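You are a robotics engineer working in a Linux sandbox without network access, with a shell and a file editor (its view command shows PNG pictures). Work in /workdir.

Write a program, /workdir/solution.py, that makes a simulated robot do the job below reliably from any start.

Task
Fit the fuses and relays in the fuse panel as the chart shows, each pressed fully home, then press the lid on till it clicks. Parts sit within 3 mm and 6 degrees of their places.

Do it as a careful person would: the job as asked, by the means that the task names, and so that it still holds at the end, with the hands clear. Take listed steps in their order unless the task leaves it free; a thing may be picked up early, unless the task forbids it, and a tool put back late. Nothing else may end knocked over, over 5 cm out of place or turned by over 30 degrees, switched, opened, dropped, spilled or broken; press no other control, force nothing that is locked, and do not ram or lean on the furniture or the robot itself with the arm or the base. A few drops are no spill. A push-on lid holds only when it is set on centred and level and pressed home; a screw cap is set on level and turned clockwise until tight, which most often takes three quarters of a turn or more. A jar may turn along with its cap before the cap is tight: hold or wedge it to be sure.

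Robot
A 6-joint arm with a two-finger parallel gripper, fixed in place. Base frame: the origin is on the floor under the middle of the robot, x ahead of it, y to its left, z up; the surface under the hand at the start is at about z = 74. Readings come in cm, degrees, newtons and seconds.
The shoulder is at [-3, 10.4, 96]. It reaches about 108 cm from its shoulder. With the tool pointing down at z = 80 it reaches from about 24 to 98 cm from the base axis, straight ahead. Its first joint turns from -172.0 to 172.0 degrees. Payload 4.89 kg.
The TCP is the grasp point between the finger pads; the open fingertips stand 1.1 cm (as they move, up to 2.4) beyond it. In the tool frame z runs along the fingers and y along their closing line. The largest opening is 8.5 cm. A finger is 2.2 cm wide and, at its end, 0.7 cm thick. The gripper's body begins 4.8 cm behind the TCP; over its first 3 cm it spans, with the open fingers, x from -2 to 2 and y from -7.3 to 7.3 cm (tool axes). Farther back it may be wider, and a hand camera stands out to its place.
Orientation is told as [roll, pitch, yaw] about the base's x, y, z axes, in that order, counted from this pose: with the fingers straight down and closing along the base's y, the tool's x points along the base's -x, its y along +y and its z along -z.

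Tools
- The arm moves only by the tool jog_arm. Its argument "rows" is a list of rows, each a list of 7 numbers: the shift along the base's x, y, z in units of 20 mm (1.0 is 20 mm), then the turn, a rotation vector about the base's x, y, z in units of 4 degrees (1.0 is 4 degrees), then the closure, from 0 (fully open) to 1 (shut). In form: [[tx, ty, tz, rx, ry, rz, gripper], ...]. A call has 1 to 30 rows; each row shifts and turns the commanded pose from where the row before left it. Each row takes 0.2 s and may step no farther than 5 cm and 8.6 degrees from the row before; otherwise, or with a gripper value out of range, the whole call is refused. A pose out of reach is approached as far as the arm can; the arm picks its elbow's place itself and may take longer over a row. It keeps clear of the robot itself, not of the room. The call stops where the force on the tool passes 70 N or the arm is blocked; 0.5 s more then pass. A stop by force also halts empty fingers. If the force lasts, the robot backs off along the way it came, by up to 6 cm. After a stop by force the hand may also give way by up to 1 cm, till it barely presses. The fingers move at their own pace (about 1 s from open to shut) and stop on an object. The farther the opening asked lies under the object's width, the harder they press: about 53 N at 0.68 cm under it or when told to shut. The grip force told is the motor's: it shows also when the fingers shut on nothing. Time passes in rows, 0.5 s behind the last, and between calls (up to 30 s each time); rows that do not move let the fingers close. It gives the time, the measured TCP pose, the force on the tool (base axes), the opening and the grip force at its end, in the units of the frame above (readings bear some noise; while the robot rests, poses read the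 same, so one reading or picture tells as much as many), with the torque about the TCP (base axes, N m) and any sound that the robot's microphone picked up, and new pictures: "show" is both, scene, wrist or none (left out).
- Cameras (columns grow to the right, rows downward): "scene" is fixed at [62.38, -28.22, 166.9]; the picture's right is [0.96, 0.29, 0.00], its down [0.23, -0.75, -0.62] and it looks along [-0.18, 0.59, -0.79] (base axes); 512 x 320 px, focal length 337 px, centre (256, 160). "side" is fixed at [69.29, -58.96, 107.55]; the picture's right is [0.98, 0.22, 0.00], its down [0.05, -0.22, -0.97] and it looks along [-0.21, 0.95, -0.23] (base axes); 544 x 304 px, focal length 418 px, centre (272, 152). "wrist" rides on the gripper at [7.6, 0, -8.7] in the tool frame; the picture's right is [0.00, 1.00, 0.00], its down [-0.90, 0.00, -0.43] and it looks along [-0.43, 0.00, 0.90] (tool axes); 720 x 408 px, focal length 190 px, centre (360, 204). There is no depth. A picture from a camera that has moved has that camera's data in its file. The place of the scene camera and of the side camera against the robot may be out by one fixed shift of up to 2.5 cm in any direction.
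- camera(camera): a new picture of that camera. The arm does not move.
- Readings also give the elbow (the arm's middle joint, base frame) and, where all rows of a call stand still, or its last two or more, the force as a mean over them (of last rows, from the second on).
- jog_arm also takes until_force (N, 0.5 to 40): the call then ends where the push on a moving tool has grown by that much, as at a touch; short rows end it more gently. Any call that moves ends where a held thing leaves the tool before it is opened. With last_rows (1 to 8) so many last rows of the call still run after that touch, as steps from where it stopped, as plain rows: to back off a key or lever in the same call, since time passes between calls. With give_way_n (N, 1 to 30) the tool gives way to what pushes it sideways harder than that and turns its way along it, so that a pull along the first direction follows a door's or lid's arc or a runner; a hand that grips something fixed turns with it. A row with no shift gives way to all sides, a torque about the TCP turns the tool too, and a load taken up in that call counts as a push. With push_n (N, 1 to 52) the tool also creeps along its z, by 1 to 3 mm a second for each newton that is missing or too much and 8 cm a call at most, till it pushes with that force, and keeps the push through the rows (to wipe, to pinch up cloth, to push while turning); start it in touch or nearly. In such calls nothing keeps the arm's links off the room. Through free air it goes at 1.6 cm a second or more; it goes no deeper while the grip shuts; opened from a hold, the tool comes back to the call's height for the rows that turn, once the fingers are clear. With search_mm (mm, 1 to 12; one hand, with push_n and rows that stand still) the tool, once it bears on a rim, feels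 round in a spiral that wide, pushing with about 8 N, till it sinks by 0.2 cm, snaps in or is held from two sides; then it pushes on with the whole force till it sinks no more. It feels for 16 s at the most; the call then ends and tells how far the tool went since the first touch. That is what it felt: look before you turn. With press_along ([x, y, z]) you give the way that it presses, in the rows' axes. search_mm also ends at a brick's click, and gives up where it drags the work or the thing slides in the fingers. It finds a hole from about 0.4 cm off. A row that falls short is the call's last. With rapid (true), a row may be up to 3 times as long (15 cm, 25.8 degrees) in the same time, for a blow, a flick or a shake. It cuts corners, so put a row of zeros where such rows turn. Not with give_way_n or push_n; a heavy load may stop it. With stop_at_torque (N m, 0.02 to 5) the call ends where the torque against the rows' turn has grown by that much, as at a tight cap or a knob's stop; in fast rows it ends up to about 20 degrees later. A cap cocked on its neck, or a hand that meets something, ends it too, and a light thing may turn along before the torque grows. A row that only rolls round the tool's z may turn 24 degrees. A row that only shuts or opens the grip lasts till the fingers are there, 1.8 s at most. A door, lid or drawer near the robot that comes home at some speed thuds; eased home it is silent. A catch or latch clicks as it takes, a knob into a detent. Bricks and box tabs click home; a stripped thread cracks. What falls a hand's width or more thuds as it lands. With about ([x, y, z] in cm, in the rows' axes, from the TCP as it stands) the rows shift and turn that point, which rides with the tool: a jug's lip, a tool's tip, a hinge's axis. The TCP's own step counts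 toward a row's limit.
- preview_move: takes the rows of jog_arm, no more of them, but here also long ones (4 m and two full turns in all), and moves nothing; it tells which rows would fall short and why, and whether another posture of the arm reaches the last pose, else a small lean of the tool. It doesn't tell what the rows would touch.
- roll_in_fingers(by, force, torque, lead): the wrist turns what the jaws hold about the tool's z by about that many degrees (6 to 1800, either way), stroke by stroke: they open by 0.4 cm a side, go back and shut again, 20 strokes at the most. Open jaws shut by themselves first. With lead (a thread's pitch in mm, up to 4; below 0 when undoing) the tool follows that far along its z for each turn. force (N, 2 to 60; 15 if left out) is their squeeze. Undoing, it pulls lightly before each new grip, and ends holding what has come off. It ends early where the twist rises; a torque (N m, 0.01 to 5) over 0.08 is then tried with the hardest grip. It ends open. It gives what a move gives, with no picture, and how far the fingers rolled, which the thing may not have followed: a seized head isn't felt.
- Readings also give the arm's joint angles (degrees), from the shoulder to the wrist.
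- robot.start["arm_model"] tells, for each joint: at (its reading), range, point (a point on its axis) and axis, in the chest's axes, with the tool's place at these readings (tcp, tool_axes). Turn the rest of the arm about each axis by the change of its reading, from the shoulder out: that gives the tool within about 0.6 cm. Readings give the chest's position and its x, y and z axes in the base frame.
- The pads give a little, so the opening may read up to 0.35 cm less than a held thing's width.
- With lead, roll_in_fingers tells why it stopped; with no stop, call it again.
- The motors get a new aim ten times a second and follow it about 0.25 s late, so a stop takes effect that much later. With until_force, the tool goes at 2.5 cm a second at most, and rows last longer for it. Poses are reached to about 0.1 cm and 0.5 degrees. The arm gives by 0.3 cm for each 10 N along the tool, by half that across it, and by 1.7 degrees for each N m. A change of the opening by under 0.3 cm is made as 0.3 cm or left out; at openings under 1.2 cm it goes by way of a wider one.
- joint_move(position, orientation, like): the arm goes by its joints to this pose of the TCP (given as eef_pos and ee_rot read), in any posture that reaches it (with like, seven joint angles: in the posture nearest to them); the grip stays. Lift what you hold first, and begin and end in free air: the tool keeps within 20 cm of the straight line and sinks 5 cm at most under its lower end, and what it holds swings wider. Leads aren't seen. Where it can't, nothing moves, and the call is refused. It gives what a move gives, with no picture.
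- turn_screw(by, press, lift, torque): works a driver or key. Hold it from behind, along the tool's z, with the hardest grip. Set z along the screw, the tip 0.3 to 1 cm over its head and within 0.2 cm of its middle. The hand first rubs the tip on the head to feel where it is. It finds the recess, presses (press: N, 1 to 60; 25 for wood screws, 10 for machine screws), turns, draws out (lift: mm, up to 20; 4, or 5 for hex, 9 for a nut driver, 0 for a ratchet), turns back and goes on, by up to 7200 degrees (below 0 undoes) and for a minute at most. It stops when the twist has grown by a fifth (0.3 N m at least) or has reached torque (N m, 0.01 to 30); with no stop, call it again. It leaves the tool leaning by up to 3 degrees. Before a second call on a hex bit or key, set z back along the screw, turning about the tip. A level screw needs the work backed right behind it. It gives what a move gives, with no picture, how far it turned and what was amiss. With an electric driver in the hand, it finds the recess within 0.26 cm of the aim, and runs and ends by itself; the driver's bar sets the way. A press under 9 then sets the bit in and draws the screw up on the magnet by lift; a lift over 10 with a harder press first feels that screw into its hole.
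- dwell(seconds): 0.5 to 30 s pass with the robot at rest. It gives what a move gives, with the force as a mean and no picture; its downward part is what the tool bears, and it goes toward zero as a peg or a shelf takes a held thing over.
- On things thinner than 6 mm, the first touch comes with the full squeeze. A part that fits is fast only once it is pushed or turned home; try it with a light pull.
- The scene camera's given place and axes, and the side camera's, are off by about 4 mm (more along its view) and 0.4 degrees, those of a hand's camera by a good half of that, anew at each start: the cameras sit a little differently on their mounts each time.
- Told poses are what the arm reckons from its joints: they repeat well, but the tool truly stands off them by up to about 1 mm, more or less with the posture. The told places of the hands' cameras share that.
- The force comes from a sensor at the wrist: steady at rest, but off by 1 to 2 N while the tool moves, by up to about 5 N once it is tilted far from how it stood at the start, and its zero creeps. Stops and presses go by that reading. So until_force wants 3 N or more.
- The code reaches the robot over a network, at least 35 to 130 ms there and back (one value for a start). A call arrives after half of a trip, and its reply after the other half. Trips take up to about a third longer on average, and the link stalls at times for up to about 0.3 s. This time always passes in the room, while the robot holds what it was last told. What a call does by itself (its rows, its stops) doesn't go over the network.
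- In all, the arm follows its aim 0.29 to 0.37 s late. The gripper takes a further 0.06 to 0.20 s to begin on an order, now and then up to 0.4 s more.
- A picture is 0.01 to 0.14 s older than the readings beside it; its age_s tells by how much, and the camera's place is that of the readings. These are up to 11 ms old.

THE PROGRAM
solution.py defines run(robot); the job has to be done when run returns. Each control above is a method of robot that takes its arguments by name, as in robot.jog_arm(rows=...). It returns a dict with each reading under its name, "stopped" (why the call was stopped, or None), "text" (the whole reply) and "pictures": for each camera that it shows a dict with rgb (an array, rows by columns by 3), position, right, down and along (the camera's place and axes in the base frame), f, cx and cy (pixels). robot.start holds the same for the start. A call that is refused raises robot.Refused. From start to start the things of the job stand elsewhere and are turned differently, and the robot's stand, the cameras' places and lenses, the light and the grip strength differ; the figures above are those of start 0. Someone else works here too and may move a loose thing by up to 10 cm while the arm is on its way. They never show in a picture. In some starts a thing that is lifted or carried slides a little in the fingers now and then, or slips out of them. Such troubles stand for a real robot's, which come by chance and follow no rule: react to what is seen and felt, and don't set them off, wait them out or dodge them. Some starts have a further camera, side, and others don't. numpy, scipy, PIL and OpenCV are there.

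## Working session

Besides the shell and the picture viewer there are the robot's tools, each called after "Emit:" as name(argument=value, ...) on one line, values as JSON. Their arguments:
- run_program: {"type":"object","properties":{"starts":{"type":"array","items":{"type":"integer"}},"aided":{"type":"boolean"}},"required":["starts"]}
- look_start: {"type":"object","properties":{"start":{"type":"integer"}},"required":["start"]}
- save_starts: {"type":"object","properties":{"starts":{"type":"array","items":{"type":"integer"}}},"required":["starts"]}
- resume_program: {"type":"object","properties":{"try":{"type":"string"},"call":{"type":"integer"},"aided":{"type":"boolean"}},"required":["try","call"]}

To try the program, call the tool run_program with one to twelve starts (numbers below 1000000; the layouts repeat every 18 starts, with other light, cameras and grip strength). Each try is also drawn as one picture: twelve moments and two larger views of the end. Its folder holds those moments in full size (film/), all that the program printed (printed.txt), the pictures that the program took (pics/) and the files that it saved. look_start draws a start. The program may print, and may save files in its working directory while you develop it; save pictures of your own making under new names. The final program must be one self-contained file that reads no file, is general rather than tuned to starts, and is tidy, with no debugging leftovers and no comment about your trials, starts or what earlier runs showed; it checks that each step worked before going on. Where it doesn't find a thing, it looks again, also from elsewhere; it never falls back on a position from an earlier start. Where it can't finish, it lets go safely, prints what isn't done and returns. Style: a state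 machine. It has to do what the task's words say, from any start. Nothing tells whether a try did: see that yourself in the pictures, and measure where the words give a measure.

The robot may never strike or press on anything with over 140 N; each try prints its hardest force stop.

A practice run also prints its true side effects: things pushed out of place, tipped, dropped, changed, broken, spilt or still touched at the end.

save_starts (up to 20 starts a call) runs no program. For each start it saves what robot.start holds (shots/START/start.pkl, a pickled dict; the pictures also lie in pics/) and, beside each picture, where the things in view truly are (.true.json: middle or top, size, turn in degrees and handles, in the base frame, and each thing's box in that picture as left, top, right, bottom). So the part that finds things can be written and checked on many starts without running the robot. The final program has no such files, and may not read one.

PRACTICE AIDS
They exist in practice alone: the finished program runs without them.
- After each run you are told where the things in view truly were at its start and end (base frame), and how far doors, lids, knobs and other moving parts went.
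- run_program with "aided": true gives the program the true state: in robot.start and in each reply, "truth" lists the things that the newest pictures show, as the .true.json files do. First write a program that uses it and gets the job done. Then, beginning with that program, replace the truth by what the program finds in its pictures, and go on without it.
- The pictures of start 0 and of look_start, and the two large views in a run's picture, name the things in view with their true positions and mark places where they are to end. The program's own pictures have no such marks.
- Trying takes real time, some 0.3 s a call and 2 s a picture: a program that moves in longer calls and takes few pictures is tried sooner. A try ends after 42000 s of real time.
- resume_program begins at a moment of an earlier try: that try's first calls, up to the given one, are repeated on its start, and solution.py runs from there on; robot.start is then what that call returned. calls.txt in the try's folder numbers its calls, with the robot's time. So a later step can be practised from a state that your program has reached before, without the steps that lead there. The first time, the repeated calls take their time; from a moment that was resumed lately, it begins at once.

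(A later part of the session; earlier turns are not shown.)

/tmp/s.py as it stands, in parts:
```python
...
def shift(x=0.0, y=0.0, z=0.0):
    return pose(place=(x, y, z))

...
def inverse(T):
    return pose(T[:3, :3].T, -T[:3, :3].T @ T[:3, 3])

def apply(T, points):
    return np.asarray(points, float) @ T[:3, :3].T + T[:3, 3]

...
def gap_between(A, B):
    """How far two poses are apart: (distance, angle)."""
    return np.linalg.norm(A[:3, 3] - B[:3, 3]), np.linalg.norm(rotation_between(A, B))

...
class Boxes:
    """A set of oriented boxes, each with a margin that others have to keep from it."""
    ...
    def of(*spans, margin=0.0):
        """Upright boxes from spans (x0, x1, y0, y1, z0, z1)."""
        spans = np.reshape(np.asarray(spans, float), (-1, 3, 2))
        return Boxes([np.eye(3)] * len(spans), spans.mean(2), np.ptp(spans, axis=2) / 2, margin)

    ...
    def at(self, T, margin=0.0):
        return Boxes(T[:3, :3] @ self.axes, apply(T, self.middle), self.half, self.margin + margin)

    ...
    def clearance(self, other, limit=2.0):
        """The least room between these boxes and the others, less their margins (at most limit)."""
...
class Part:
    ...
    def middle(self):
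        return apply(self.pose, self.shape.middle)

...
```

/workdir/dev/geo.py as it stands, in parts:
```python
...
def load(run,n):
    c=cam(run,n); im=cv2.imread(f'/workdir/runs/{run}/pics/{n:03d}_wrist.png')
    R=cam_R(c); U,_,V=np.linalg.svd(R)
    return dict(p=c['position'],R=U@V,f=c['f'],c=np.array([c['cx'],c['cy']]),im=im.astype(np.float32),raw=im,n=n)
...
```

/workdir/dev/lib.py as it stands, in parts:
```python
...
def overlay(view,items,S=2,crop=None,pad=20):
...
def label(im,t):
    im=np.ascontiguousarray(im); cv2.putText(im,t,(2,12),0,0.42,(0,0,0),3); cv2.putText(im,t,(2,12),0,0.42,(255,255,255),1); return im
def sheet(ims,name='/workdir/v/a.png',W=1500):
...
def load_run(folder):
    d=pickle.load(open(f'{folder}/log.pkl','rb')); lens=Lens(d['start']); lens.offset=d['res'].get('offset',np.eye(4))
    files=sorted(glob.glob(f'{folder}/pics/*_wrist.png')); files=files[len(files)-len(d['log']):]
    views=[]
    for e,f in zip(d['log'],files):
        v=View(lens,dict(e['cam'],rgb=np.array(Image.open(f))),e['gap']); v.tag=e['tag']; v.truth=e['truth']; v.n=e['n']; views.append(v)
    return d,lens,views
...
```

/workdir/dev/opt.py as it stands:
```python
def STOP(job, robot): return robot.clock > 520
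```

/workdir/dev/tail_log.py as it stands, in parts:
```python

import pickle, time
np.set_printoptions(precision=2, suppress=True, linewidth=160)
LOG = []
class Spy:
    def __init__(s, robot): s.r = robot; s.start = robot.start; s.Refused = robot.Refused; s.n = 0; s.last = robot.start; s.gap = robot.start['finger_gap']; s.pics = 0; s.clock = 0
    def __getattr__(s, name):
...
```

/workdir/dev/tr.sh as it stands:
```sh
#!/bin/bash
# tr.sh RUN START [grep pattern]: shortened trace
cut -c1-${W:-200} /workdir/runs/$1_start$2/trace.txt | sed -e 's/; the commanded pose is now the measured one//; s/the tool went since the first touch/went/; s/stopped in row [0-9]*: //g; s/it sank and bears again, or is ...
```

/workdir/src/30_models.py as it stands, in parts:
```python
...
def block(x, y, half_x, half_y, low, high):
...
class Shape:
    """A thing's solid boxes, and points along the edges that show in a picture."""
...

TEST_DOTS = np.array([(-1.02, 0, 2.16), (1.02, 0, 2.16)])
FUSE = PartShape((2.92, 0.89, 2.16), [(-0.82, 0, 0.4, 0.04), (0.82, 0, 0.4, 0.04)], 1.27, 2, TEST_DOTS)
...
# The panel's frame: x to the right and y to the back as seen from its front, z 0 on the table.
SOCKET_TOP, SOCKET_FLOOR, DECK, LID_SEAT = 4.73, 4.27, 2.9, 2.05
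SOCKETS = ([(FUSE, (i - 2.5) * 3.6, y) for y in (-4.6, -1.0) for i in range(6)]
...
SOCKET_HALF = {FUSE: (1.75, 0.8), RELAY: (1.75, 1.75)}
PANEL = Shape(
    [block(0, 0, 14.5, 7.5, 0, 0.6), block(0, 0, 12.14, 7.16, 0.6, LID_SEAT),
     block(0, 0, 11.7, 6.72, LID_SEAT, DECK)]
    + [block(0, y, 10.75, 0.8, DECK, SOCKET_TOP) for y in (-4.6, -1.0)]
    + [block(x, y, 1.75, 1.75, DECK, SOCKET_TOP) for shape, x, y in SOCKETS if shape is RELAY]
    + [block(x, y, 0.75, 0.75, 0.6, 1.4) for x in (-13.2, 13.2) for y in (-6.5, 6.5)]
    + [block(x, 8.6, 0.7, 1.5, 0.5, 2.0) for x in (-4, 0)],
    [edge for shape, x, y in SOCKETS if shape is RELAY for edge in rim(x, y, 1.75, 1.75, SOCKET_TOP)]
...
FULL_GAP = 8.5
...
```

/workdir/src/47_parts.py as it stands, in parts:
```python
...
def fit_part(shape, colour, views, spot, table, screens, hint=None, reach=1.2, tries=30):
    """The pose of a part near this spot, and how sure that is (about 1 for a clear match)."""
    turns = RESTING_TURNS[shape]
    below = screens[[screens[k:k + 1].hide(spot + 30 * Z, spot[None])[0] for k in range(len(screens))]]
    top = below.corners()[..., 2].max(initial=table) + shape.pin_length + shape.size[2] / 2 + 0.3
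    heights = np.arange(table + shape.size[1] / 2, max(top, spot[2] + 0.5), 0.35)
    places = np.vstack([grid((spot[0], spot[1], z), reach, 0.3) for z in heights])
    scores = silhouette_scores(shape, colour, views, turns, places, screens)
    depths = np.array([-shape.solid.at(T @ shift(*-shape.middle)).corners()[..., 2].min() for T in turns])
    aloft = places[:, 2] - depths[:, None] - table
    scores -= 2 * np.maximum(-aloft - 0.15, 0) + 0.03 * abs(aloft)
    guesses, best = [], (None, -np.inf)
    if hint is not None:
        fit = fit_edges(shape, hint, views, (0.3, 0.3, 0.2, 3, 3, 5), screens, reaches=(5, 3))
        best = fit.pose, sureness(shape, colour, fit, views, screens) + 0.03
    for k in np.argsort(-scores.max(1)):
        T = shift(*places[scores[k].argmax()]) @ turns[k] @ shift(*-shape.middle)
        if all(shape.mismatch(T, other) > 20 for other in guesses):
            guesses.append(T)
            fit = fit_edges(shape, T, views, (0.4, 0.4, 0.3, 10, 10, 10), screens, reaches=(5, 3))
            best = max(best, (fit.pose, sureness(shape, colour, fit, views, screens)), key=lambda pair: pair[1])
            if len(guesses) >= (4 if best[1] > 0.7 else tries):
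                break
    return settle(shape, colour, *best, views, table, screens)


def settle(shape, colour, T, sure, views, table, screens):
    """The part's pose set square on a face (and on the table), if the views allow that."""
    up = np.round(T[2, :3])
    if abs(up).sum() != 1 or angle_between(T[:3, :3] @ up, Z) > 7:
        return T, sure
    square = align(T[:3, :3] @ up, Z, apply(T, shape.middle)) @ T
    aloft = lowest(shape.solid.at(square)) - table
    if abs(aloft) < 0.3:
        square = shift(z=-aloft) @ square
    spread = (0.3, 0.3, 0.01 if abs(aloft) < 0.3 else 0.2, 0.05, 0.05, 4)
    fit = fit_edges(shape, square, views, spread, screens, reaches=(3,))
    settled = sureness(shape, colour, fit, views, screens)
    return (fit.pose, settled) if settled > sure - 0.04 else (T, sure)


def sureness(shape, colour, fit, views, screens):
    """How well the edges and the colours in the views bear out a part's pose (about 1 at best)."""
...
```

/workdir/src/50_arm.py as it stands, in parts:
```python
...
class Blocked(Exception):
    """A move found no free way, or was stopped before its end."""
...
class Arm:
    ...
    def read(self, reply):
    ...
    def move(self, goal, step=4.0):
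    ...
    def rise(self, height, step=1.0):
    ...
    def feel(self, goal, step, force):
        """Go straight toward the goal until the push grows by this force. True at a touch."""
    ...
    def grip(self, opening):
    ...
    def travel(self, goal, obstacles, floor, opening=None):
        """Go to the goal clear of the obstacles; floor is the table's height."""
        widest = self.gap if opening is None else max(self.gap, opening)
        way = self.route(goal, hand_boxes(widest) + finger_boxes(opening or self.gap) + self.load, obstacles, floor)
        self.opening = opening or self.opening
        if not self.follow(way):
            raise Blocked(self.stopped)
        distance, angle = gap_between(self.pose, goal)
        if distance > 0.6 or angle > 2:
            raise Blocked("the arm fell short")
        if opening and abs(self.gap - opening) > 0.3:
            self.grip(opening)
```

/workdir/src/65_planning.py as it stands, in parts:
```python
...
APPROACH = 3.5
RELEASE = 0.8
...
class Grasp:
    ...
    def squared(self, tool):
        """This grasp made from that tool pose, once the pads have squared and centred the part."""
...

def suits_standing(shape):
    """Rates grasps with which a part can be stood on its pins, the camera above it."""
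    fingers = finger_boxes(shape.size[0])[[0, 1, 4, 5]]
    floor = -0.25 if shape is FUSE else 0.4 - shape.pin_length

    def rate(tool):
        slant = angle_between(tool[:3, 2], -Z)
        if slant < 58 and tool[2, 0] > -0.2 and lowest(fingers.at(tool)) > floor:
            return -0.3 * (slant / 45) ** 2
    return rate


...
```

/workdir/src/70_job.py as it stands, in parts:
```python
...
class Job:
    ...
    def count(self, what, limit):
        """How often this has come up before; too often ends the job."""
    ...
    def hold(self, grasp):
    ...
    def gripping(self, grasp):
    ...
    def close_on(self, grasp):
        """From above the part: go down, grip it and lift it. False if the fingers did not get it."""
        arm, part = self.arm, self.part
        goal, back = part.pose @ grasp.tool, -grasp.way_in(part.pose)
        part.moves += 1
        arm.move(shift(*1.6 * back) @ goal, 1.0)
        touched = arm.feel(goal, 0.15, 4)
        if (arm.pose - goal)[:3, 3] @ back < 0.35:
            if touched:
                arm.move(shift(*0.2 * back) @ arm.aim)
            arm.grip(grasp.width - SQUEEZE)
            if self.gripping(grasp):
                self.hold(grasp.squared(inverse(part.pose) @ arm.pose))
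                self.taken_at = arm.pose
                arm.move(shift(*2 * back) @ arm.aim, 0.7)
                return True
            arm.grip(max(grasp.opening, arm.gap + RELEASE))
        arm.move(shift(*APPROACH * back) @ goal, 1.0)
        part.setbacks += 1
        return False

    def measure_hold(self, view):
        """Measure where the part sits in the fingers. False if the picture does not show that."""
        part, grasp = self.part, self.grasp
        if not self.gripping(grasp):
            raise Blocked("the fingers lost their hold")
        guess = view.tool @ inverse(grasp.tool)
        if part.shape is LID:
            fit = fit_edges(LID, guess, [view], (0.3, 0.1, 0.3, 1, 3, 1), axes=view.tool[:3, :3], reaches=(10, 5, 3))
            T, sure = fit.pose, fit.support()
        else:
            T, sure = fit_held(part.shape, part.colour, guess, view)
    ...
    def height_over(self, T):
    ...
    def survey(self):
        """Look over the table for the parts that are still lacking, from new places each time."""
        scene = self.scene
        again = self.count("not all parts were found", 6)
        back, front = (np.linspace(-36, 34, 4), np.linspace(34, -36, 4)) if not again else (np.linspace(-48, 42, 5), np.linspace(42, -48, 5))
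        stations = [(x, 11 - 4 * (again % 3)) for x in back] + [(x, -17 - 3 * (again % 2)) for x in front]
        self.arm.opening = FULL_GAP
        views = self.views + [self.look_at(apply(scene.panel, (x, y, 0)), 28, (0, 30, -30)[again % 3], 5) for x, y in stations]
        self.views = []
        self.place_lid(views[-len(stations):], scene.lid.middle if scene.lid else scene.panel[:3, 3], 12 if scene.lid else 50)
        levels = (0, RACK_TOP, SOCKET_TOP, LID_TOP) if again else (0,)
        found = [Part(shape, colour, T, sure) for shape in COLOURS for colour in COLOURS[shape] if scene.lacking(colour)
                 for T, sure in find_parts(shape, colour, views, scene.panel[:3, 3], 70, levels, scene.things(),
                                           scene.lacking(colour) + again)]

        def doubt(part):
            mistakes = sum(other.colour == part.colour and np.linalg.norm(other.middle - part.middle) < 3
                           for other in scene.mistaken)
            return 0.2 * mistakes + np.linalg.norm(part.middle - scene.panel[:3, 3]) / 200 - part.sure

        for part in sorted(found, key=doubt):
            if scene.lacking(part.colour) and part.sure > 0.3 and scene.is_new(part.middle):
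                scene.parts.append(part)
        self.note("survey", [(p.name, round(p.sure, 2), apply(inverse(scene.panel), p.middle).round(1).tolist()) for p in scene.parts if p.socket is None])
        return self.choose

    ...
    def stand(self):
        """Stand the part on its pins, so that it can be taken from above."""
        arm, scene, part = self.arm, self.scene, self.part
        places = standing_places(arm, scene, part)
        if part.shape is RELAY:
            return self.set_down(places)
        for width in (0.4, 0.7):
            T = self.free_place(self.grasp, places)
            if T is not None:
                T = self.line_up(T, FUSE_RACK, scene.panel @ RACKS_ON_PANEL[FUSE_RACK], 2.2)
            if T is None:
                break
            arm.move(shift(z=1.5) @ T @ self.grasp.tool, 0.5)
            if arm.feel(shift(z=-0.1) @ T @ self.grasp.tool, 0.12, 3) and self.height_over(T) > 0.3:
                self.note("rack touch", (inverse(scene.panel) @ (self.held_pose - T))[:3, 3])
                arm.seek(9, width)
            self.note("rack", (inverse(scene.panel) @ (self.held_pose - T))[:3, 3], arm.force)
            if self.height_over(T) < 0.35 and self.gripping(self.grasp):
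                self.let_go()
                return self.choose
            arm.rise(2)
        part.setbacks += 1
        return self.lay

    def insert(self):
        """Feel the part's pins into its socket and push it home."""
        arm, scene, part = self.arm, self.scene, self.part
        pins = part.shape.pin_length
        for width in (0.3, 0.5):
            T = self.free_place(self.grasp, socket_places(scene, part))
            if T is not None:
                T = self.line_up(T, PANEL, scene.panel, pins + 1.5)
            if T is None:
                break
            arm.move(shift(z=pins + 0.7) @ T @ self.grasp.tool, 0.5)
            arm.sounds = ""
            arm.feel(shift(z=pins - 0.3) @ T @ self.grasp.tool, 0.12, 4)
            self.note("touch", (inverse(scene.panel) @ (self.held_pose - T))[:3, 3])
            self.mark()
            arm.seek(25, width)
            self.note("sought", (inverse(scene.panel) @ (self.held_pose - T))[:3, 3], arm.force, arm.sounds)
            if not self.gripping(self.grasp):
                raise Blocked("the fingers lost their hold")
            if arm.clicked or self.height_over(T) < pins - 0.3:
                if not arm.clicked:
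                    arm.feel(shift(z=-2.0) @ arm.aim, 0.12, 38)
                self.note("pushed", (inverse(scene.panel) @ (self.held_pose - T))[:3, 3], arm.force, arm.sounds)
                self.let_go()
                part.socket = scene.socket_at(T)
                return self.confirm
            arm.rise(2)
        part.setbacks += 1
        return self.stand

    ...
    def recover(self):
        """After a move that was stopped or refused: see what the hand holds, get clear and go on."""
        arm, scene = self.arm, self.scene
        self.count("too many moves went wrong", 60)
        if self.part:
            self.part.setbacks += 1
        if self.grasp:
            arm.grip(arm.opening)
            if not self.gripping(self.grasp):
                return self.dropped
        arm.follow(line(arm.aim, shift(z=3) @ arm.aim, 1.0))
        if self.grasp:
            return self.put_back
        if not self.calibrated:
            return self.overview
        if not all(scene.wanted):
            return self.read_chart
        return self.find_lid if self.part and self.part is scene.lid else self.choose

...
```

```bash
cd /workdir/dev && cat > v7.py <<'E'
import pickle,sys,glob,numpy as np
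for r in sorted(glob.glob(f'/workdir/runs/{sys.argv[1]}_start*')):
    d=pickle.load(open(r+'/log.pkl','rb')); P=d['res']['panel']; seen=set()
    for e in d['log']:
        for t in e['truth'] or []:
            k=(t['name'],tuple(t['centre']),t['tilt'])
            if t['centre'][2]>75.8 and k not in seen:
                seen.add(k); print(r[-2:],e['pic'],e['tag'],t['name'],((np.array(t['centre'])-P[:3,3])@P[:3,:3]).round(2)[:2],round(t['centre'][2]-74,1),t['tilt'])
E
python3 v7.py 012
```

```text
t0 22 lay red fuse [ 32.12 -18.33] 3.5 90
t0 25 stand red fuse [20.8  -5.04] 4.7 1
t0 26 inspect red fuse [21.16 -5.11] 2.2 0
t0 38 lay green fuse [ -1.9 -14.3] 3.6 90
t0 41 stand green fuse [20.8  -5.04] 4.8 0
t0 42 inspect green fuse [20.66 -5.46] 2.2 90
t0 45 stand green fuse [20.8  -5.04] 4.7 0
t0 46 inspect green fuse [21.16 -4.97] 2.2 0
t0 48 insert green fuse [ 5.46 -4.54] 7.6 0
t0 49 confirm green fuse [ 5.46 -4.54] 4.9 0
t0 52 stand brown relay [ -9.75 -14.93] 5.0 4
t0 53 inspect brown relay [-10.03 -14.93] 1.9 0
t0 55 insert brown relay [-2.74  3.66] 7.8 1
t0 56 confirm brown relay [-2.67  3.59] 5.2 3
t0 59 lay yellow fuse [ 32.47 -18.4 ] 3.4 90
t2 1 overview white relay [-15.41  -2.95] 2.1 34
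t2 36 stand red fuse [20.79 -1.66] 4.6 1
t2 37 inspect red fuse [21.07 -1.66] 2.2 0
t2 39 insert red fuse [-5.3  -4.57] 7.6 0
t2 40 confirm red fuse [-5.44 -4.57] 4.9 0
t2 43 lay orange fuse [ 13.86 -14.39] 3.5 90
t2 46 stand orange fuse [20.79 -5.06] 4.7 1
t2 47 inspect orange fuse [21.14 -5.13] 2.2 0
t2 49 insert orange fuse [ 1.7  -4.64] 7.7 0
t2 50 confirm orange fuse [ 1.77 -4.57] 4.9 1
t2 53 lay black relay [-32.24 -14.41] 4.5 90
t2 56 stand black relay [-32.03 -15.05] 4.8 1
t2 57 inspect black relay [-32.03 -15.04] 1.9 0
t2 59 insert black relay [-8.13  3.49] 7.7 1
t8 27 stand purple relay [-10.04 -14.96] 5.0 1
t8 28 inspect purple relay [ -9.97 -14.89] 1.9 0
t8 30 insert purple relay [2.58 3.68] 7.8 2
t8 31 confirm purple relay [2.79 3.61] 5.3 4
t8 35 lay black relay [ 14.06 -22.15] 4.2 88
t8 38 stand black relay [ 13.98 -22.93] 4.6 2
t8 39 inspect black relay [ 13.91 -22.86] 1.9 0
t8 41 insert black relay [-8.17  3.7 ] 7.6 2
t8 42 confirm black relay [-8.17  3.7 ] 5.1 1
t8 45 lay green fuse [ 14.   -16.28] 3.4 90
t8 48 stand green fuse [20.88 -5.05] 4.8 1
t8 49 inspect green fuse [21.59 -4.91] 2.8 21
t8 51 insert green fuse [ 5.46 -4.46] 7.6 1
t8 52 confirm green fuse [ 5.39 -4.53] 4.9 0
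t8 55 lay red fuse [ 14.   -16.28] 3.3 90
```

```bash
cd /workdir && sed -n '47,50p;63,66p' runs/012_start2/calls.txt | cut -c1-420; cd dev && cat > v8.py <<'E'
from lib import *
d,lens,V=load_run('/workdir/runs/012_start2'); P=d['res']['panel']
ims=[]
for k in (20,21,22,23):
    v=[w for e,w in zip(d['log'],V) if e['pic']==k][0]
    ims.append(label(overlay(v,[(PANEL,P,(255,0,255))],3,apply(P,(-2,10,0.5)),70),str(k)))
sheet(ims)
E
python3 v8.py
```

```text
47 114.4 s jog_arm
48 119.0 s jog_arm
49 119.9 s jog_arm
50 121.6 s jog_arm
63 149.9 s jog_arm
64 152.1 s jog_arm
65 154.9 s jog_arm
66 155.8 s jog_arm
```

View /workdir/v/a.png

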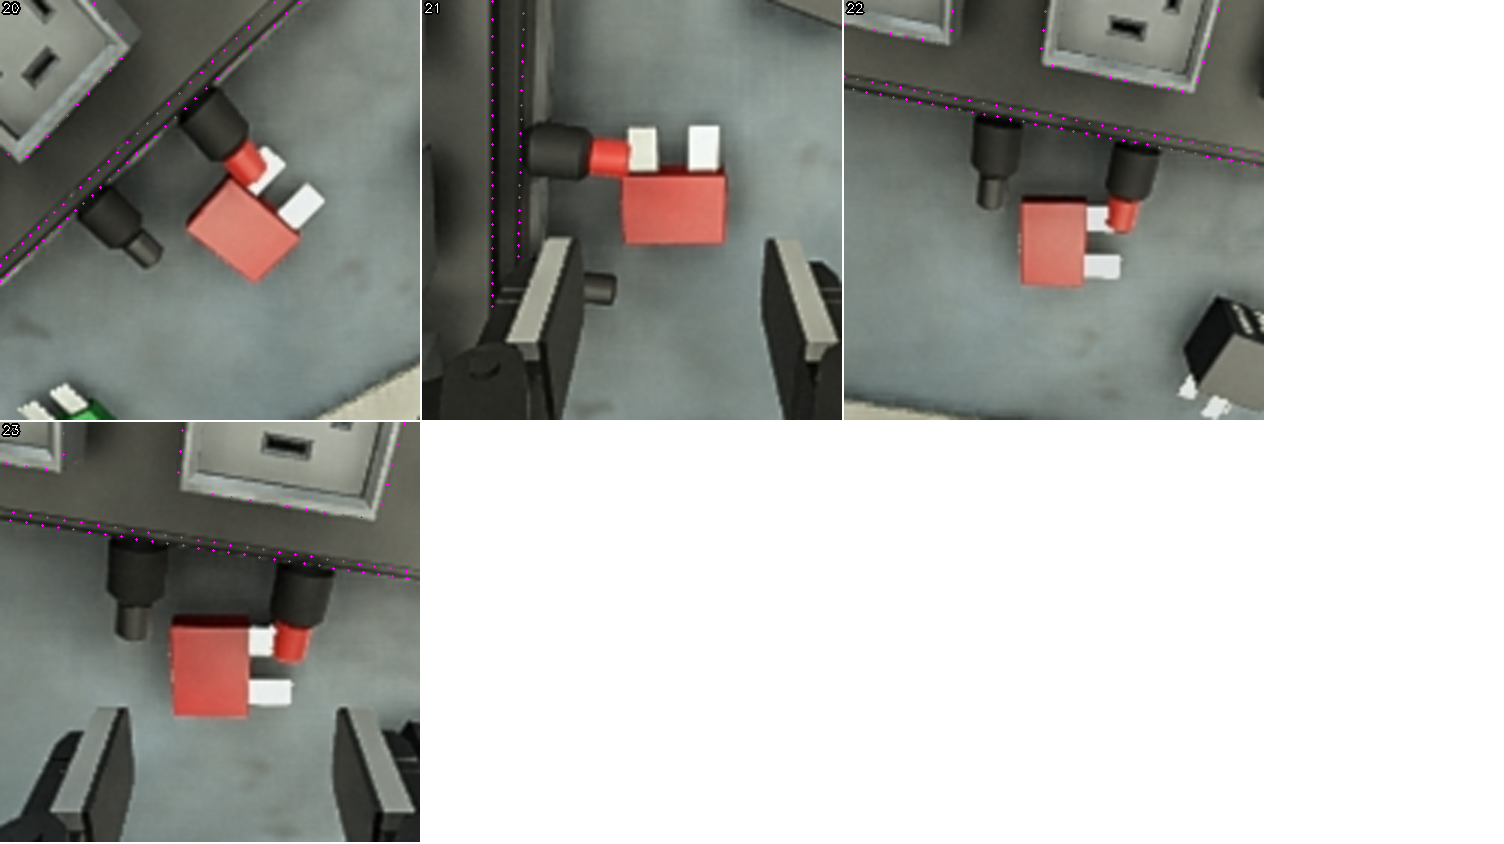

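```bash
cd /workdir && python3 - <<'P'
def sub(f, a, b, n=1):
    s=open(f).read(); assert s.count(a)>=1, (f,a); open(f,'w').write(s.replace(a,b) if n==0 else s.replace(a,b,n))
sub('src/30_models.py','(-1.02, 0, 2.16), (1.02, 0, 2.16)','(-1.0, 0, 2.16), (1.0, 0, 2.16)')
sub('src/30_models.py','4.73, 4.27, 2.9','4.73, 4.35, 2.9')
sub('src/30_models.py','PANEL = Shape(\n','TERMINALS = [block(x, 8.6, 0.7, 1.5, 0.5, 2.0) for x in (-4, 0)]\nPANEL = Shape(\n')
sub('src/30_models.py','''for y in (-6.5, 6.5)]
    + [block(x, 8.6, 0.7, 1.5, 0.5, 2.0) for x in (-4, 0)],''','''for y in (-6.5, 6.5)] + TERMINALS,''')
sub('src/47_parts.py','''        best = fit.pose, sureness(shape, colour, fit, views, screens) + 0.03
''','''        best = fit.pose, sureness(shape, colour, fit, views, screens)
''')
sub('src/47_parts.py','''    if abs(aloft) < 0.3:
        square = shift(z=-aloft) @ square
    spread = (0.3, 0.3, 0.01 if abs(aloft) < 0.3 else 0.2, 0.05, 0.05, 4)
''','''    if aloft < 0.25:
        sight = views[-1].eye - square[:3, 3]
        square = shift(*-aloft * sight / sight[2]) @ square
    spread = (0.3, 0.3, 0.01 if aloft < 0.25 else 0.2, 0.05, 0.05, 4)
''')
sub('src/47_parts.py','if settled > sure - 0.04 else','if settled > sure - 0.05 + 0.4 * min(aloft, 0) else')
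sub('src/50_arm.py','''        distance, angle = gap_between(self.pose, goal)
        if distance > 0.6 or angle > 2:
            raise Blocked("the arm fell short")
''','''        if 0.4 < gap_between(self.pose, goal)[0] < 2.5:
            self.move(goal, 1.0)
        distance, angle = gap_between(self.pose, goal)
        if distance > 0.6 or angle > 2:
            raise Blocked("the arm fell short")
''')
sub('src/65_planning.py','''def suits_standing(''','''def way_out(scene, part):
    """The sidestep that frees a part from under the panel's terminals before it is lifted."""
    terminals = Boxes.of(*TERMINALS).at(scene.panel)
    for step in np.arange(0, 3.5, 0.4):
        out = step * scene.panel[:3, 1]
        if all(part.shape.solid.at(shift(*out + up * Z) @ part.pose).clearance(terminals) > 0.15 for up in (0.5, 1, 1.5)):
            return out
    return np.zeros(3)


def suits_standing(''')
sub('src/70_job.py','''                self.hold(grasp.squared(inverse(part.pose) @ arm.pose))
                self.taken_at = arm.pose
                arm.move(shift(*2 * back) @ arm.aim, 0.7)
                return True
            arm.grip(max(grasp.opening, arm.gap + RELEASE))
        arm.move(shift(*APPROACH * back) @ goal, 1.0)
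        part.setbacks += 1
        return False
''','''                self.hold(grasp.squared(inverse(part.pose) @ arm.pose))
                if self.lift(back):
                    return True
                self.hold(None)
            arm.grip(min(max(grasp.opening, arm.gap + RELEASE), FULL_GAP))
        arm.move(shift(*APPROACH * back) @ arm.aim, 1.0)
        part.setbacks += 1
        return False

    def lift(self, back):
        """Draw the gripped part clear of where it lies. False if it catches on something."""
        arm, part = self.arm, self.part
        on_panel = part.middle[2] - self.scene.table > DECK + 1
        out = np.zeros(3) if on_panel else way_out(self.scene, part)
        if out.any() and arm.feel(shift(*out + 0.05 * Z) @ arm.aim, 0.3, 8):
            return False
        self.taken_at = arm.pose
        return not arm.feel(shift(*2 * back) @ arm.aim, 0.4, 40 if on_panel else 8)
''')
sub('src/70_job.py','''            if arm.feel(shift(z=-0.1) @ T @ self.grasp.tool, 0.12, 3) and self.height_over(T) > 0.3:
''','''            if not arm.feel(shift(z=-1.0) @ T @ self.grasp.tool, 0.13, 3):
                break
            if self.height_over(T) > 0.1:
''')
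sub('src/70_job.py','''            if self.height_over(T) < 0.35 and self.gripping(self.grasp):
''','''            if self.height_over(T) < 0.4 and self.gripping(self.grasp):
                arm.rise(0.15)
''')
sub('src/70_job.py','''                if not arm.clicked:
                    arm.feel(shift(z=-2.0) @ arm.aim, 0.12, 38)
''','''                arm.feel(shift(z=-2.2) @ arm.aim, 0.14, 28 if arm.clicked else 38)
''')
sub('src/70_job.py','''        if self.part:
            self.part.setbacks += 1
        if self.grasp:
            arm.grip(arm.opening)
            if not self.gripping(self.grasp):
                return self.dropped
''','''        if self.grasp:
            arm.grip(arm.opening)
            if not self.gripping(self.grasp):
                return self.dropped
        if self.part:
            self.part.setbacks += 1
''')
sub('src/70_job.py','''[(p.name, round(p.sure, 2), apply(inverse(scene.panel), p.middle).round(1).tolist()) for p in scene.parts if p.socket is None]''','''len(scene.parts), " ".join(f"{p.colour[:3]}{p.sure:.2f}{apply(inverse(scene.panel), p.middle)[:2].round()}" for p in scene.parts if p.socket is None and (p.sure < 0.6 or again))''')
open('dev/opt.py','w').write('''def STOP(job, robot): return robot.clock > 4500\n''')
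P
./build.sh dev/tail_log.py dev/tail_run.py dev/opt.py; df -h /workdir | tail -1; du -sh runs/012_start0
```

```text
2120 solution.py
/dev/vda        252G  2.3G   79G   3% /
58M	runs/012_start0
```

Emit:
run_program(starts=[0,1,2,3,5,8], aided=true)

```text
start 0: the program ran to its end; ended at 1898 s after 811 calls; force stops 0; side effects: none; picture: runs/013_start0/film.png
truly, at the start (base frame, cm): black relay middle [17.3, 53.8, 75.4], turned 133.0 degrees; brown relay middle [35.3, 46.4, 75.7], turned -135.0 degrees; purple relay middle [26.9, 41.4, 75.4], turned 84.0 degrees; white relay middle [20.1, 70.4, 75.4], turned 176.0 degrees; orange fuse middle [54.1, 53.8, 74.4], turned 18.0 degrees; green fuse middle [80.8, 25.1, 74.7], turned 104.0 degrees; blue fuse middle [41.7, 16.0, 74.4], turned 151.0 degrees; yellow fuse middle [51.4, 17.0, 74.4], turned -61.0 degrees; red fuse middle [88.2, 26.2, 74.4], turned 39.0 degrees; green fuse middle [43.4, 35.6, 74.4], turned 18.0 degrees; yellow fuse middle [77.8, 30.9, 74.4], turned -134.0 degrees; red fuse middle [63.8, 29.1, 74.8], turned 45.0 degrees; yellow fuse middle [71.2, 32.5, 74.5], turned -132.0 degrees; orange fuse middle [66.4, 13.2, 74.7], turned 9.0 degrees; green fuse middle [79.2, 12.6, 74.4], turned -103.0 degrees; blue fuse middle [80.2, 9.6, 74.4], turned 77.0 degrees
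truly, at the end (base frame, cm): black relay middle [49.8, 47.9, 79.2], turned -45.0 degrees; brown relay middle [53.7, 44.0, 79.2], turned -45.0 degrees; purple relay middle [57.5, 40.2, 79.1], turned -45.0 degrees; white relay middle [20.1, 70.4, 75.4], turned 176.0 degrees; orange fuse middle [51.1, 35.1, 78.9], turned 135.0 degrees; green fuse middle [48.5, 42.7, 78.9], turned -45.0 degrees; blue fuse middle [56.1, 30.0, 78.9], turned -45.0 degrees; yellow fuse middle [53.6, 37.6, 78.9], turned 135.0 degrees; red fuse middle [56.1, 35.1, 78.9], turned 135.0 degrees; green fuse middle [53.6, 32.5, 78.9], turned -45.0 degrees; yellow fuse middle [48.5, 37.6, 78.9], turned 135.0 degrees; red fuse middle [45.9, 40.2, 78.9], turned -45.0 degrees; yellow fuse middle [43.4, 42.7, 78.9], turned -45.0 degrees; orange fuse middle [46.0, 45.3, 78.9], turned -45.0 degrees; green fuse middle [58.7, 32.6, 78.9], turned 135.0 degrees; blue fuse middle [51.1, 40.2, 78.9], turned 135.0 degrees
Not finished: some parts could not be fitted. The lid is not on. Not fitted: white relay.
calls 811 pics 171 wall 1571 cpu 137

start 1: the program ran to its end; ended at 1809 s after 759 calls; force stops 0; side effects: none; picture: runs/013_start1/film.png
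truly, at the start (base frame, cm): black relay middle [52.8, 47.2, 75.4], turned -5.0 degrees; brown relay middle [35.4, 21.7, 75.4], turned -78.0 degrees; purple relay middle [25.5, 55.7, 75.7], turned 105.0 degrees; white relay middle [30.5, 29.6, 75.4], turned 134.0 degrees; orange fuse middle [81.0, 22.5, 74.4], turned -148.0 degrees; green fuse middle [60.3, -3.3, 74.4], turned -16.0 degrees; blue fuse middle [78.4, 19.3, 74.8], turned -137.0 degrees; yellow fuse middle [87.8, 18.3, 74.4], turned 125.0 degrees; red fuse middle [67.5, -2.0, 74.4], turned -81.0 degrees; green fuse middle [84.0, 5.2, 74.4], turned -46.0 degrees; yellow fuse middle [66.5, 16.9, 74.7], turned 31.0 degrees; red fuse middle [42.7, 25.8, 74.4], turned 168.0 degrees; yellow fuse middle [74.8, 28.8, 74.4], turned -131.0 degrees; orange fuse middle [51.6, 5.3, 74.4], turned 38.0 degrees; green fuse middle [55.8, 14.0, 74.4], turned -85.0 degrees; blue fuse middle [46.6, 18.2, 74.4], turned 44.0 degrees
truly, at the end (base frame, cm): black relay middle [53.4, 37.2, 79.2], turned -45.0 degrees; brown relay middle [57.2, 33.4, 79.1], turned -45.0 degrees; purple relay middle [61.0, 29.6, 79.1], turned -45.0 degrees; white relay middle [64.9, 25.8, 79.2], turned -45.0 degrees; orange fuse middle [54.6, 24.4, 78.9], turned 135.0 degrees; green fuse middle [52.1, 32.1, 78.9], turned 135.0 degrees; blue fuse middle [54.6, 29.5, 78.9], turned 135.0 degrees; yellow fuse middle [57.1, 27.0, 78.9], turned -45.0 degrees; red fuse middle [59.7, 24.5, 78.9], turned -45.0 degrees; green fuse middle [62.3, 21.9, 78.9], turned -45.0 degrees; yellow fuse middle [47.0, 32.1, 78.9], turned 135.0 degrees; red fuse middle [49.5, 29.6, 78.9], turned -45.0 degrees; yellow fuse middle [52.1, 27.0, 78.9], turned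 -45.0 degrees; orange fuse middle [49.5, 34.6, 78.9], turned 135.0 degrees; green fuse middle [57.2, 21.9, 78.9], turned -45.0 degrees; blue fuse middle [59.7, 19.4, 78.9], turned 135.0 degrees
All fuses and relays are in their sockets and the lid is on.
calls 759 pics 167 wall 1492 cpu 101

start 2: the program ran to its end; ended at 1860 s after 772 calls; force stops 0; side effects: none; picture: runs/013_start2/film.png
truly, at the start (base frame, cm): black relay middle [60.1, 59.9, 75.4], turned 33.0 degrees; brown relay middle [27.4, 46.9, 75.4], turned -61.0 degrees; purple relay middle [46.0, 30.0, 75.4], turned 176.0 degrees; white relay middle [43.6, 51.9, 76.1], turned -9.0 degrees; orange fuse middle [77.0, 40.1, 74.4], turned 120.0 degrees; green fuse middle [71.9, 46.5, 74.4], turned 126.0 degrees; blue fuse middle [91.7, 28.7, 74.4], turned 75.0 degrees; yellow fuse middle [64.0, 16.0, 74.4], turned 106.0 degrees; red fuse middle [62.3, 53.1, 74.4], turned 53.0 degrees; green fuse middle [60.2, 10.9, 74.4], turned -145.0 degrees; yellow fuse middle [45.3, 22.2, 74.4], turned 118.0 degrees; red fuse middle [55.7, 26.0, 74.4], turned 55.0 degrees; yellow fuse middle [75.5, 8.2, 74.4], turned 125.0 degrees; orange fuse middle [88.5, 16.5, 74.4], turned 158.0 degrees; green fuse middle [84.8, 32.7, 74.4], turned -136.0 degrees; blue fuse middle [73.6, 14.9, 74.7], turned -15.0 degrees
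truly, at the end (base frame, cm): black relay middle [53.4, 51.4, 79.1], turned -45.0 degrees; brown relay middle [57.1, 47.6, 79.2], turned -45.0 degrees; purple relay middle [61.0, 43.8, 79.1], turned -45.0 degrees; white relay middle [64.9, 39.9, 79.1], turned -45.0 degrees; green fuse middle [57.1, 36.1, 78.9], turned 135.0 degrees; blue fuse middle [54.6, 43.7, 78.9], turned 135.0 degrees; yellow fuse middle [47.0, 46.2, 78.9], turned -45.0 degrees; green fuse middle [62.3, 36.0, 78.9], turned 135.0 degrees; yellow fuse middle [52.1, 41.1, 78.9], turned 135.0 degrees; red fuse middle [59.7, 38.6, 78.9], turned -45.0 degrees; yellow fuse middle [57.2, 41.1, 78.9], turned 135.0 degrees; orange fuse middle [49.5, 48.8, 78.9], turned -45.0 degrees; green fuse middle [52.1, 46.2, 78.9], turned 135.0 degrees; blue fuse middle [59.7, 33.5, 78.9], turned -45.0 degrees; fuse panel lid middle [56.6, 43.1, 79.9], turned -45.0 degrees; chart middle [82.2, 58.5, 87.3], turned -46.0 degrees
All fuses and relays are in their sockets and the lid is on.
calls 772 pics 170 wall 1531 cpu 98

start 3: the program ran to its end; ended at 2097 s after 872 calls; force stops 0; side effects: none; picture: runs/013_start3/film.png
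truly, at the start (base frame, cm): black relay middle [73.3, 45.8, 75.4], turned -53.0 degrees; brown relay middle [40.8, 44.3, 75.4], turned -31.0 degrees; purple relay middle [41.7, 28.1, 75.4], turned 87.0 degrees; white relay middle [47.1, 21.1, 75.4], turned 32.0 degrees; orange fuse middle [91.7, 21.5, 74.8], turned 104.0 degrees; green fuse middle [62.9, 16.2, 74.4], turned 63.0 degrees; blue fuse middle [85.2, -1.8, 74.4], turned 140.0 degrees; yellow fuse middle [76.3, 18.0, 74.4], turned 176.0 degrees; red fuse middle [101.3, 22.2, 74.4], turned -154.0 degrees; green fuse middle [81.1, 39.1, 74.4], turned 15.0 degrees; yellow fuse middle [95.7, 13.4, 74.4], turned 44.0 degrees; red fuse middle [71.8, 8.8, 74.4], turned 177.0 degrees; yellow fuse middle [50.4, 28.0, 74.4], turned -134.0 degrees; orange fuse middle [87.7, 32.5, 74.4], turned -112.0 degrees; green fuse middle [59.4, 20.3, 74.4], turned 50.0 degrees; blue fuse middle [76.1, 11.6, 74.9], turned -48.0 degrees
truly, at the end (base frame, cm): black relay middle [64.0, 40.8, 79.2], turned -45.0 degrees; brown relay middle [67.9, 37.0, 79.2], turned -45.0 degrees; purple relay middle [71.6, 33.1, 79.2], turned -45.0 degrees; white relay middle [75.4, 29.4, 79.2], turned -45.0 degrees; orange fuse middle [60.1, 38.2, 78.9], turned -45.0 degrees; green fuse middle [72.9, 25.5, 78.9], turned -45.0 degrees; blue fuse middle [65.2, 33.1, 78.9], turned -45.0 degrees; yellow fuse middle [67.8, 30.5, 78.9], turned -45.0 degrees; red fuse middle [70.3, 28.0, 78.9], turned -45.0 degrees; green fuse middle [67.8, 25.4, 78.9], turned -45.0 degrees; yellow fuse middle [62.7, 30.5, 78.9], turned -45.0 degrees; red fuse middle [60.1, 33.1, 78.9], turned -45.0 degrees; yellow fuse middle [57.6, 35.6, 78.9], turned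 -45.0 degrees; orange fuse middle [65.2, 28.0, 78.9], turned -45.0 degrees; green fuse middle [62.7, 35.6, 78.9], turned -45.0 degrees; blue fuse middle [70.3, 22.9, 78.9], turned -45.0 degrees
All fuses and relays are in their sockets and the lid is on.
calls 872 pics 183 wall 1709 cpu 108

start 5: the program ran to its end; ended at 2067 s after 884 calls; force stops 0; side effects: none; picture: runs/013_start5/film.png
truly, at the start (base frame, cm): black relay middle [45.8, 19.5, 75.4], turned 8.0 degrees; brown relay middle [27.0, 27.6, 75.4], turned -63.0 degrees; purple relay middle [50.6, 42.8, 75.4], turned 62.0 degrees; white relay middle [35.1, 29.3, 75.4], turned 44.0 degrees; orange fuse middle [77.3, 25.1, 74.4], turned -99.0 degrees; green fuse middle [82.8, 19.4, 74.4], turned -136.0 degrees; blue fuse middle [87.5, 14.6, 74.4], turned 71.0 degrees; yellow fuse middle [68.7, -2.1, 74.4], turned -35.0 degrees; red fuse middle [61.8, 5.3, 74.4], turned -176.0 degrees; green fuse middle [51.6, 17.4, 74.4], turned -33.0 degrees; yellow fuse middle [74.6, 31.1, 74.4], turned -72.0 degrees; red fuse middle [69.3, 13.0, 75.1], turned -143.0 degrees; yellow fuse middle [75.2, -9.8, 74.4], turned 80.0 degrees; orange fuse middle [63.6, 39.5, 74.4], turned -132.0 degrees; green fuse middle [92.7, 12.7, 74.4], turned 143.0 degrees; blue fuse middle [68.9, 36.5, 74.4], turned 177.0 degrees
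truly, at the end (base frame, cm): black relay middle [56.9, 33.7, 79.1], turned -45.0 degrees; brown relay middle [60.8, 29.9, 79.2], turned -45.0 degrees; purple relay middle [64.6, 26.1, 79.1], turned -45.0 degrees; white relay middle [68.4, 22.2, 79.2], turned -45.0 degrees; orange fuse middle [58.1, 20.9, 78.9], turned -45.0 degrees; green fuse middle [55.6, 28.6, 78.9], turned -45.0 degrees; blue fuse middle [58.1, 26.0, 78.9], turned 135.0 degrees; yellow fuse middle [55.6, 23.5, 78.9], turned 135.0 degrees; red fuse middle [63.2, 20.9, 78.9], turned -45.0 degrees; green fuse middle [60.7, 18.4, 78.9], turned -45.0 degrees; yellow fuse middle [50.5, 28.6, 78.9], turned 135.0 degrees; red fuse middle [53.1, 26.0, 78.9], turned -45.0 degrees; yellow fuse middle [60.7, 23.5, 78.9], turned 135.0 degrees; green fuse middle [65.8, 18.4, 78.9], turned -45.0 degrees; blue fuse middle [63.2, 15.8, 78.9], turned 135.0 degrees; fuse panel lid middle [60.1, 25.5, 79.9], turned -45.0 degrees
All fuses and relays are in their sockets and the lid is on.
calls 884 pics 191 wall 1696 cpu 108

start 8: the program ran to its end; ended at 1792 s after 713 calls; force stops 0; side effects: none; picture: runs/013_start8/film.png
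truly, at the start (base frame, cm): black relay middle [81.5, 39.5, 75.4], turned -80.0 degrees; brown relay middle [59.9, 26.5, 75.4], turned -35.0 degrees; purple relay middle [54.0, 42.2, 75.4], turned 54.0 degrees; white relay middle [44.1, 39.7, 75.4], turned 51.0 degrees; orange fuse middle [88.7, 5.5, 74.4], turned 17.0 degrees; green fuse middle [108.1, 24.6, 74.4], turned -178.0 degrees; blue fuse middle [80.2, 12.2, 74.5], turned -109.0 degrees; yellow fuse middle [94.1, 29.0, 74.4], turned -80.0 degrees; red fuse middle [89.2, 36.8, 74.4], turned 148.0 degrees; green fuse middle [62.4, 20.7, 74.4], turned 40.0 degrees; yellow fuse middle [97.7, 23.3, 74.5], turned 81.0 degrees; red fuse middle [84.1, 26.1, 74.4], turned 130.0 degrees; yellow fuse middle [97.9, 9.6, 74.4], turned -96.0 degrees; orange fuse middle [75.6, 3.6, 74.4], turned 52.0 degrees; green fuse middle [71.0, 19.6, 74.4], turned 167.0 degrees; blue fuse middle [72.4, 5.3, 74.4], turned 178.0 degrees
truly, at the end (base frame, cm): black relay middle [67.5, 44.3, 79.2], turned -45.0 degrees; brown relay middle [71.4, 40.6, 79.2], turned -45.0 degrees; purple relay middle [75.2, 36.7, 79.2], turned -45.0 degrees; white relay middle [79.0, 32.9, 79.1], turned -45.0 degrees; orange fuse middle [63.7, 41.7, 78.9], turned -45.0 degrees; green fuse middle [111.3, 25.1, 74.4], turned 167.0 degrees; blue fuse middle [73.8, 26.4, 78.9], turned -45.0 degrees; yellow fuse middle [61.1, 39.2, 78.9], turned -45.0 degrees; red fuse middle [63.6, 36.6, 78.9], turned -45.0 degrees; green fuse middle [71.3, 29.0, 78.9], turned -45.0 degrees; yellow fuse middle [66.2, 34.1, 78.9], turned -45.0 degrees; red fuse middle [84.1, 26.1, 74.4], turned 130.0 degrees; yellow fuse middle [71.3, 34.1, 78.9], turned -45.0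 degrees; orange fuse middle [68.7, 31.5, 78.9], turned -45.0 degrees; green fuse middle [69.0, 14.7, 74.4], turned -42.0 degrees; blue fuse middle [68.7, 36.6, 78.9], turned -45.0 degrees
Not finished: some parts could not be fitted. The lid is not on. Not fitted: green fuse, red fuse, green fuse.
calls 713 pics 165 wall 1467 cpu 113
```

```bash
cd /workdir && for s in 0 1 2 3 5 8; do echo == $s; dev/tr.sh 013 $s | grep -E "survey|search|blocked|dropped|put_back|lid|pressed|Traceback|finish|check_panel" | cut -c1-150 | awk '!/^[0-9]+ pic.*(survey|search|take_lid|set_lid)/'; done
```

```text
== 0
 lid 0.83 [-38.79 14.29 -0.04]
 lid 0.84 [-38.58 14.31 0.02]
 survey 16 whi0.40[-3. -37.]
 blocked: the held thing left the tool
501 pic 109 t 1161.7 dropped blue fuse set 0 mv 1
 search 0.89 [22.92 -22.93 0.45]
 blocked: the held thing left the tool
535 pic 117 t 1239.9 dropped blue fuse set 1 mv 3
 search 0.89 [19.62 -4.3 2.17]
 blocked: the held thing left the tool
729 pic 156 t 1680.2 dropped blue fuse set 0 mv 2
 search 0.91 [19.79 -11.68 0.45]
 search 0.52 [-14.96 -39.9 1.8 ]
 blocked: no place to look from
 blocked: no place to look from
 blocked: no place to look from
 blocked: no place to look from
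 blocked: no place to look from
 blocked: no place to look from
 blocked: no place to look from
 blocked: no place to look from
 blocked: no place to look from
810 pic 171 t 1896.7 finish white relay set 10 mv 0
== 1
 lid 0.8 [-35.06 19.65 -0.21]
 lid 0.79 [-35.06 19.67 0.05]
 survey 16 bla0.55[-15. 9.]
 search 0.88 [-10.51 12.44 1.41]
 pressed 0.04 [-3.7 -1.63 33.09] heard: snap
730 pic 159 t 1727.8 check_panel purple relay set 0 mv 2
734 pic 161 t 1734.7 find_lid purple relay set 0 mv 2
 lid refit 0.91
 lid hover 0.9 0.93 [0.01 -0. -0.01] 1 0 0.37
754 pic 165 t 1797.7 check_lid black lid set 0 mv 1
 lid check 0.8 [0.03 -0.1 0.32] 0.72 True
758 pic 167 t 1807.2 finish black lid set 0 mv 1
== 2
 lid 0.84 [-35.21 18.27 -0.19]
 lid 0.81 [-36.07 18.22 0.02]
 survey 16 whi0.35[-16. -3.]
 blocked: the arm fell short
 search 0.82 [-0.31 13.69 1.41]
744 pic 162 t 1781.9 check_panel orange fuse set 0 mv 3
748 pic 164 t 1789.0 find_lid orange fuse set 0 mv 3
 lid refit 0.87
 lid hover 0.87 0.93 [0.01 0.01 -0.01] 1 0 0.28
767 pic 168 t 1849.8 check_lid black lid set 0 mv 1
 lid check 0.79 [0.02 -0.1 0.29] 0.71 True
771 pic 170 t 1858.9 finish black lid set 0 mv 1
== 3
 lid 0.86 [-33.11 24.18 0.02]
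 lid 0.57 [-33.58 23.38 0.01]
 survey 16 
 blocked: the held thing left the tool
515 pic 110 t 1231.1 dropped purple relay set 0 mv 1
 search 0.81 [-12.42 -22.97 1.3 ]
831 pic 172 t 1990.7 check_panel yellow fuse set 4 mv 7
835 pic 174 t 1997.8 find_lid yellow fuse set 4 mv 7
 lid refit 0.62
 lid hover 0.74 0.86 [0.45 0.09 0.03] 1 0 8.06
 blocked: the held thing left the tool
846 pic 177 t 2023.8 recover black lid set 0 mv 1
847 pic 177 t 2024.7 dropped black lid set 0 mv 1
848 pic 177 t 2026.7 find_lid black lid set 0 mv 1
 lid refit 0.13
 lid 0.85 [-33.45 21.87 0.02]
 lid hover 0.85 0.87 [-0.05 -0.05 0.04] 1 0 0.0
867 pic 181 t 2086.4 check_lid black lid set 0 mv 2
 lid check 0.82 [0.02 -0.1 0.3 ] 0.69 True
871 pic 183 t 2095.9 finish black lid set 0 mv 2
== 5
 lid 0.85 [-35.88 18.18 0.11]
 lid 0.83 [-35.89 18.22 0.11]
 survey 16 whi0.55[-20. -15.] pur0.48[-20. 5.]
 search 0.8 [4.76 -2.32 5.17]
856 pic 183 t 1996.3 check_panel yellow fuse set 0 mv 3
860 pic 185 t 2003.3 find_lid yellow fuse set 0 mv 3
 lid refit 0.9
 lid hover 0.88 0.84 [0.02 -0.01 0.01] 1 0 0.17
879 pic 189 t 2056.0 check_lid black lid set 0 mv 1
 lid check 0.78 [0.04 -0.14 0.34] 0.75 True
883 pic 191 t 2065.4 finish black lid set 0 mv 1
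== 8
 lid 0.69 [-25.97 22.49 0. ]
 lid 0.73 [-26.22 22.46 0.09]
 survey 16 bla0.47[4. 10.]
 blocked: the held thing left the tool
64 pic 24 t 152.1 dropped purple relay set 0 mv 2
 search 0.72 [-11.52 -14.24 2.45]
 blocked: no free way
 search 0.8 [-16.44 -19.12 1.41]
 search 0.8 [36.19 21.32 0.43]
 pressed -0.03 [-4.18 0.97 30.59] heard: snap
712 pic 165 t 1789.4 finish green fuse set 12 mv 2
```

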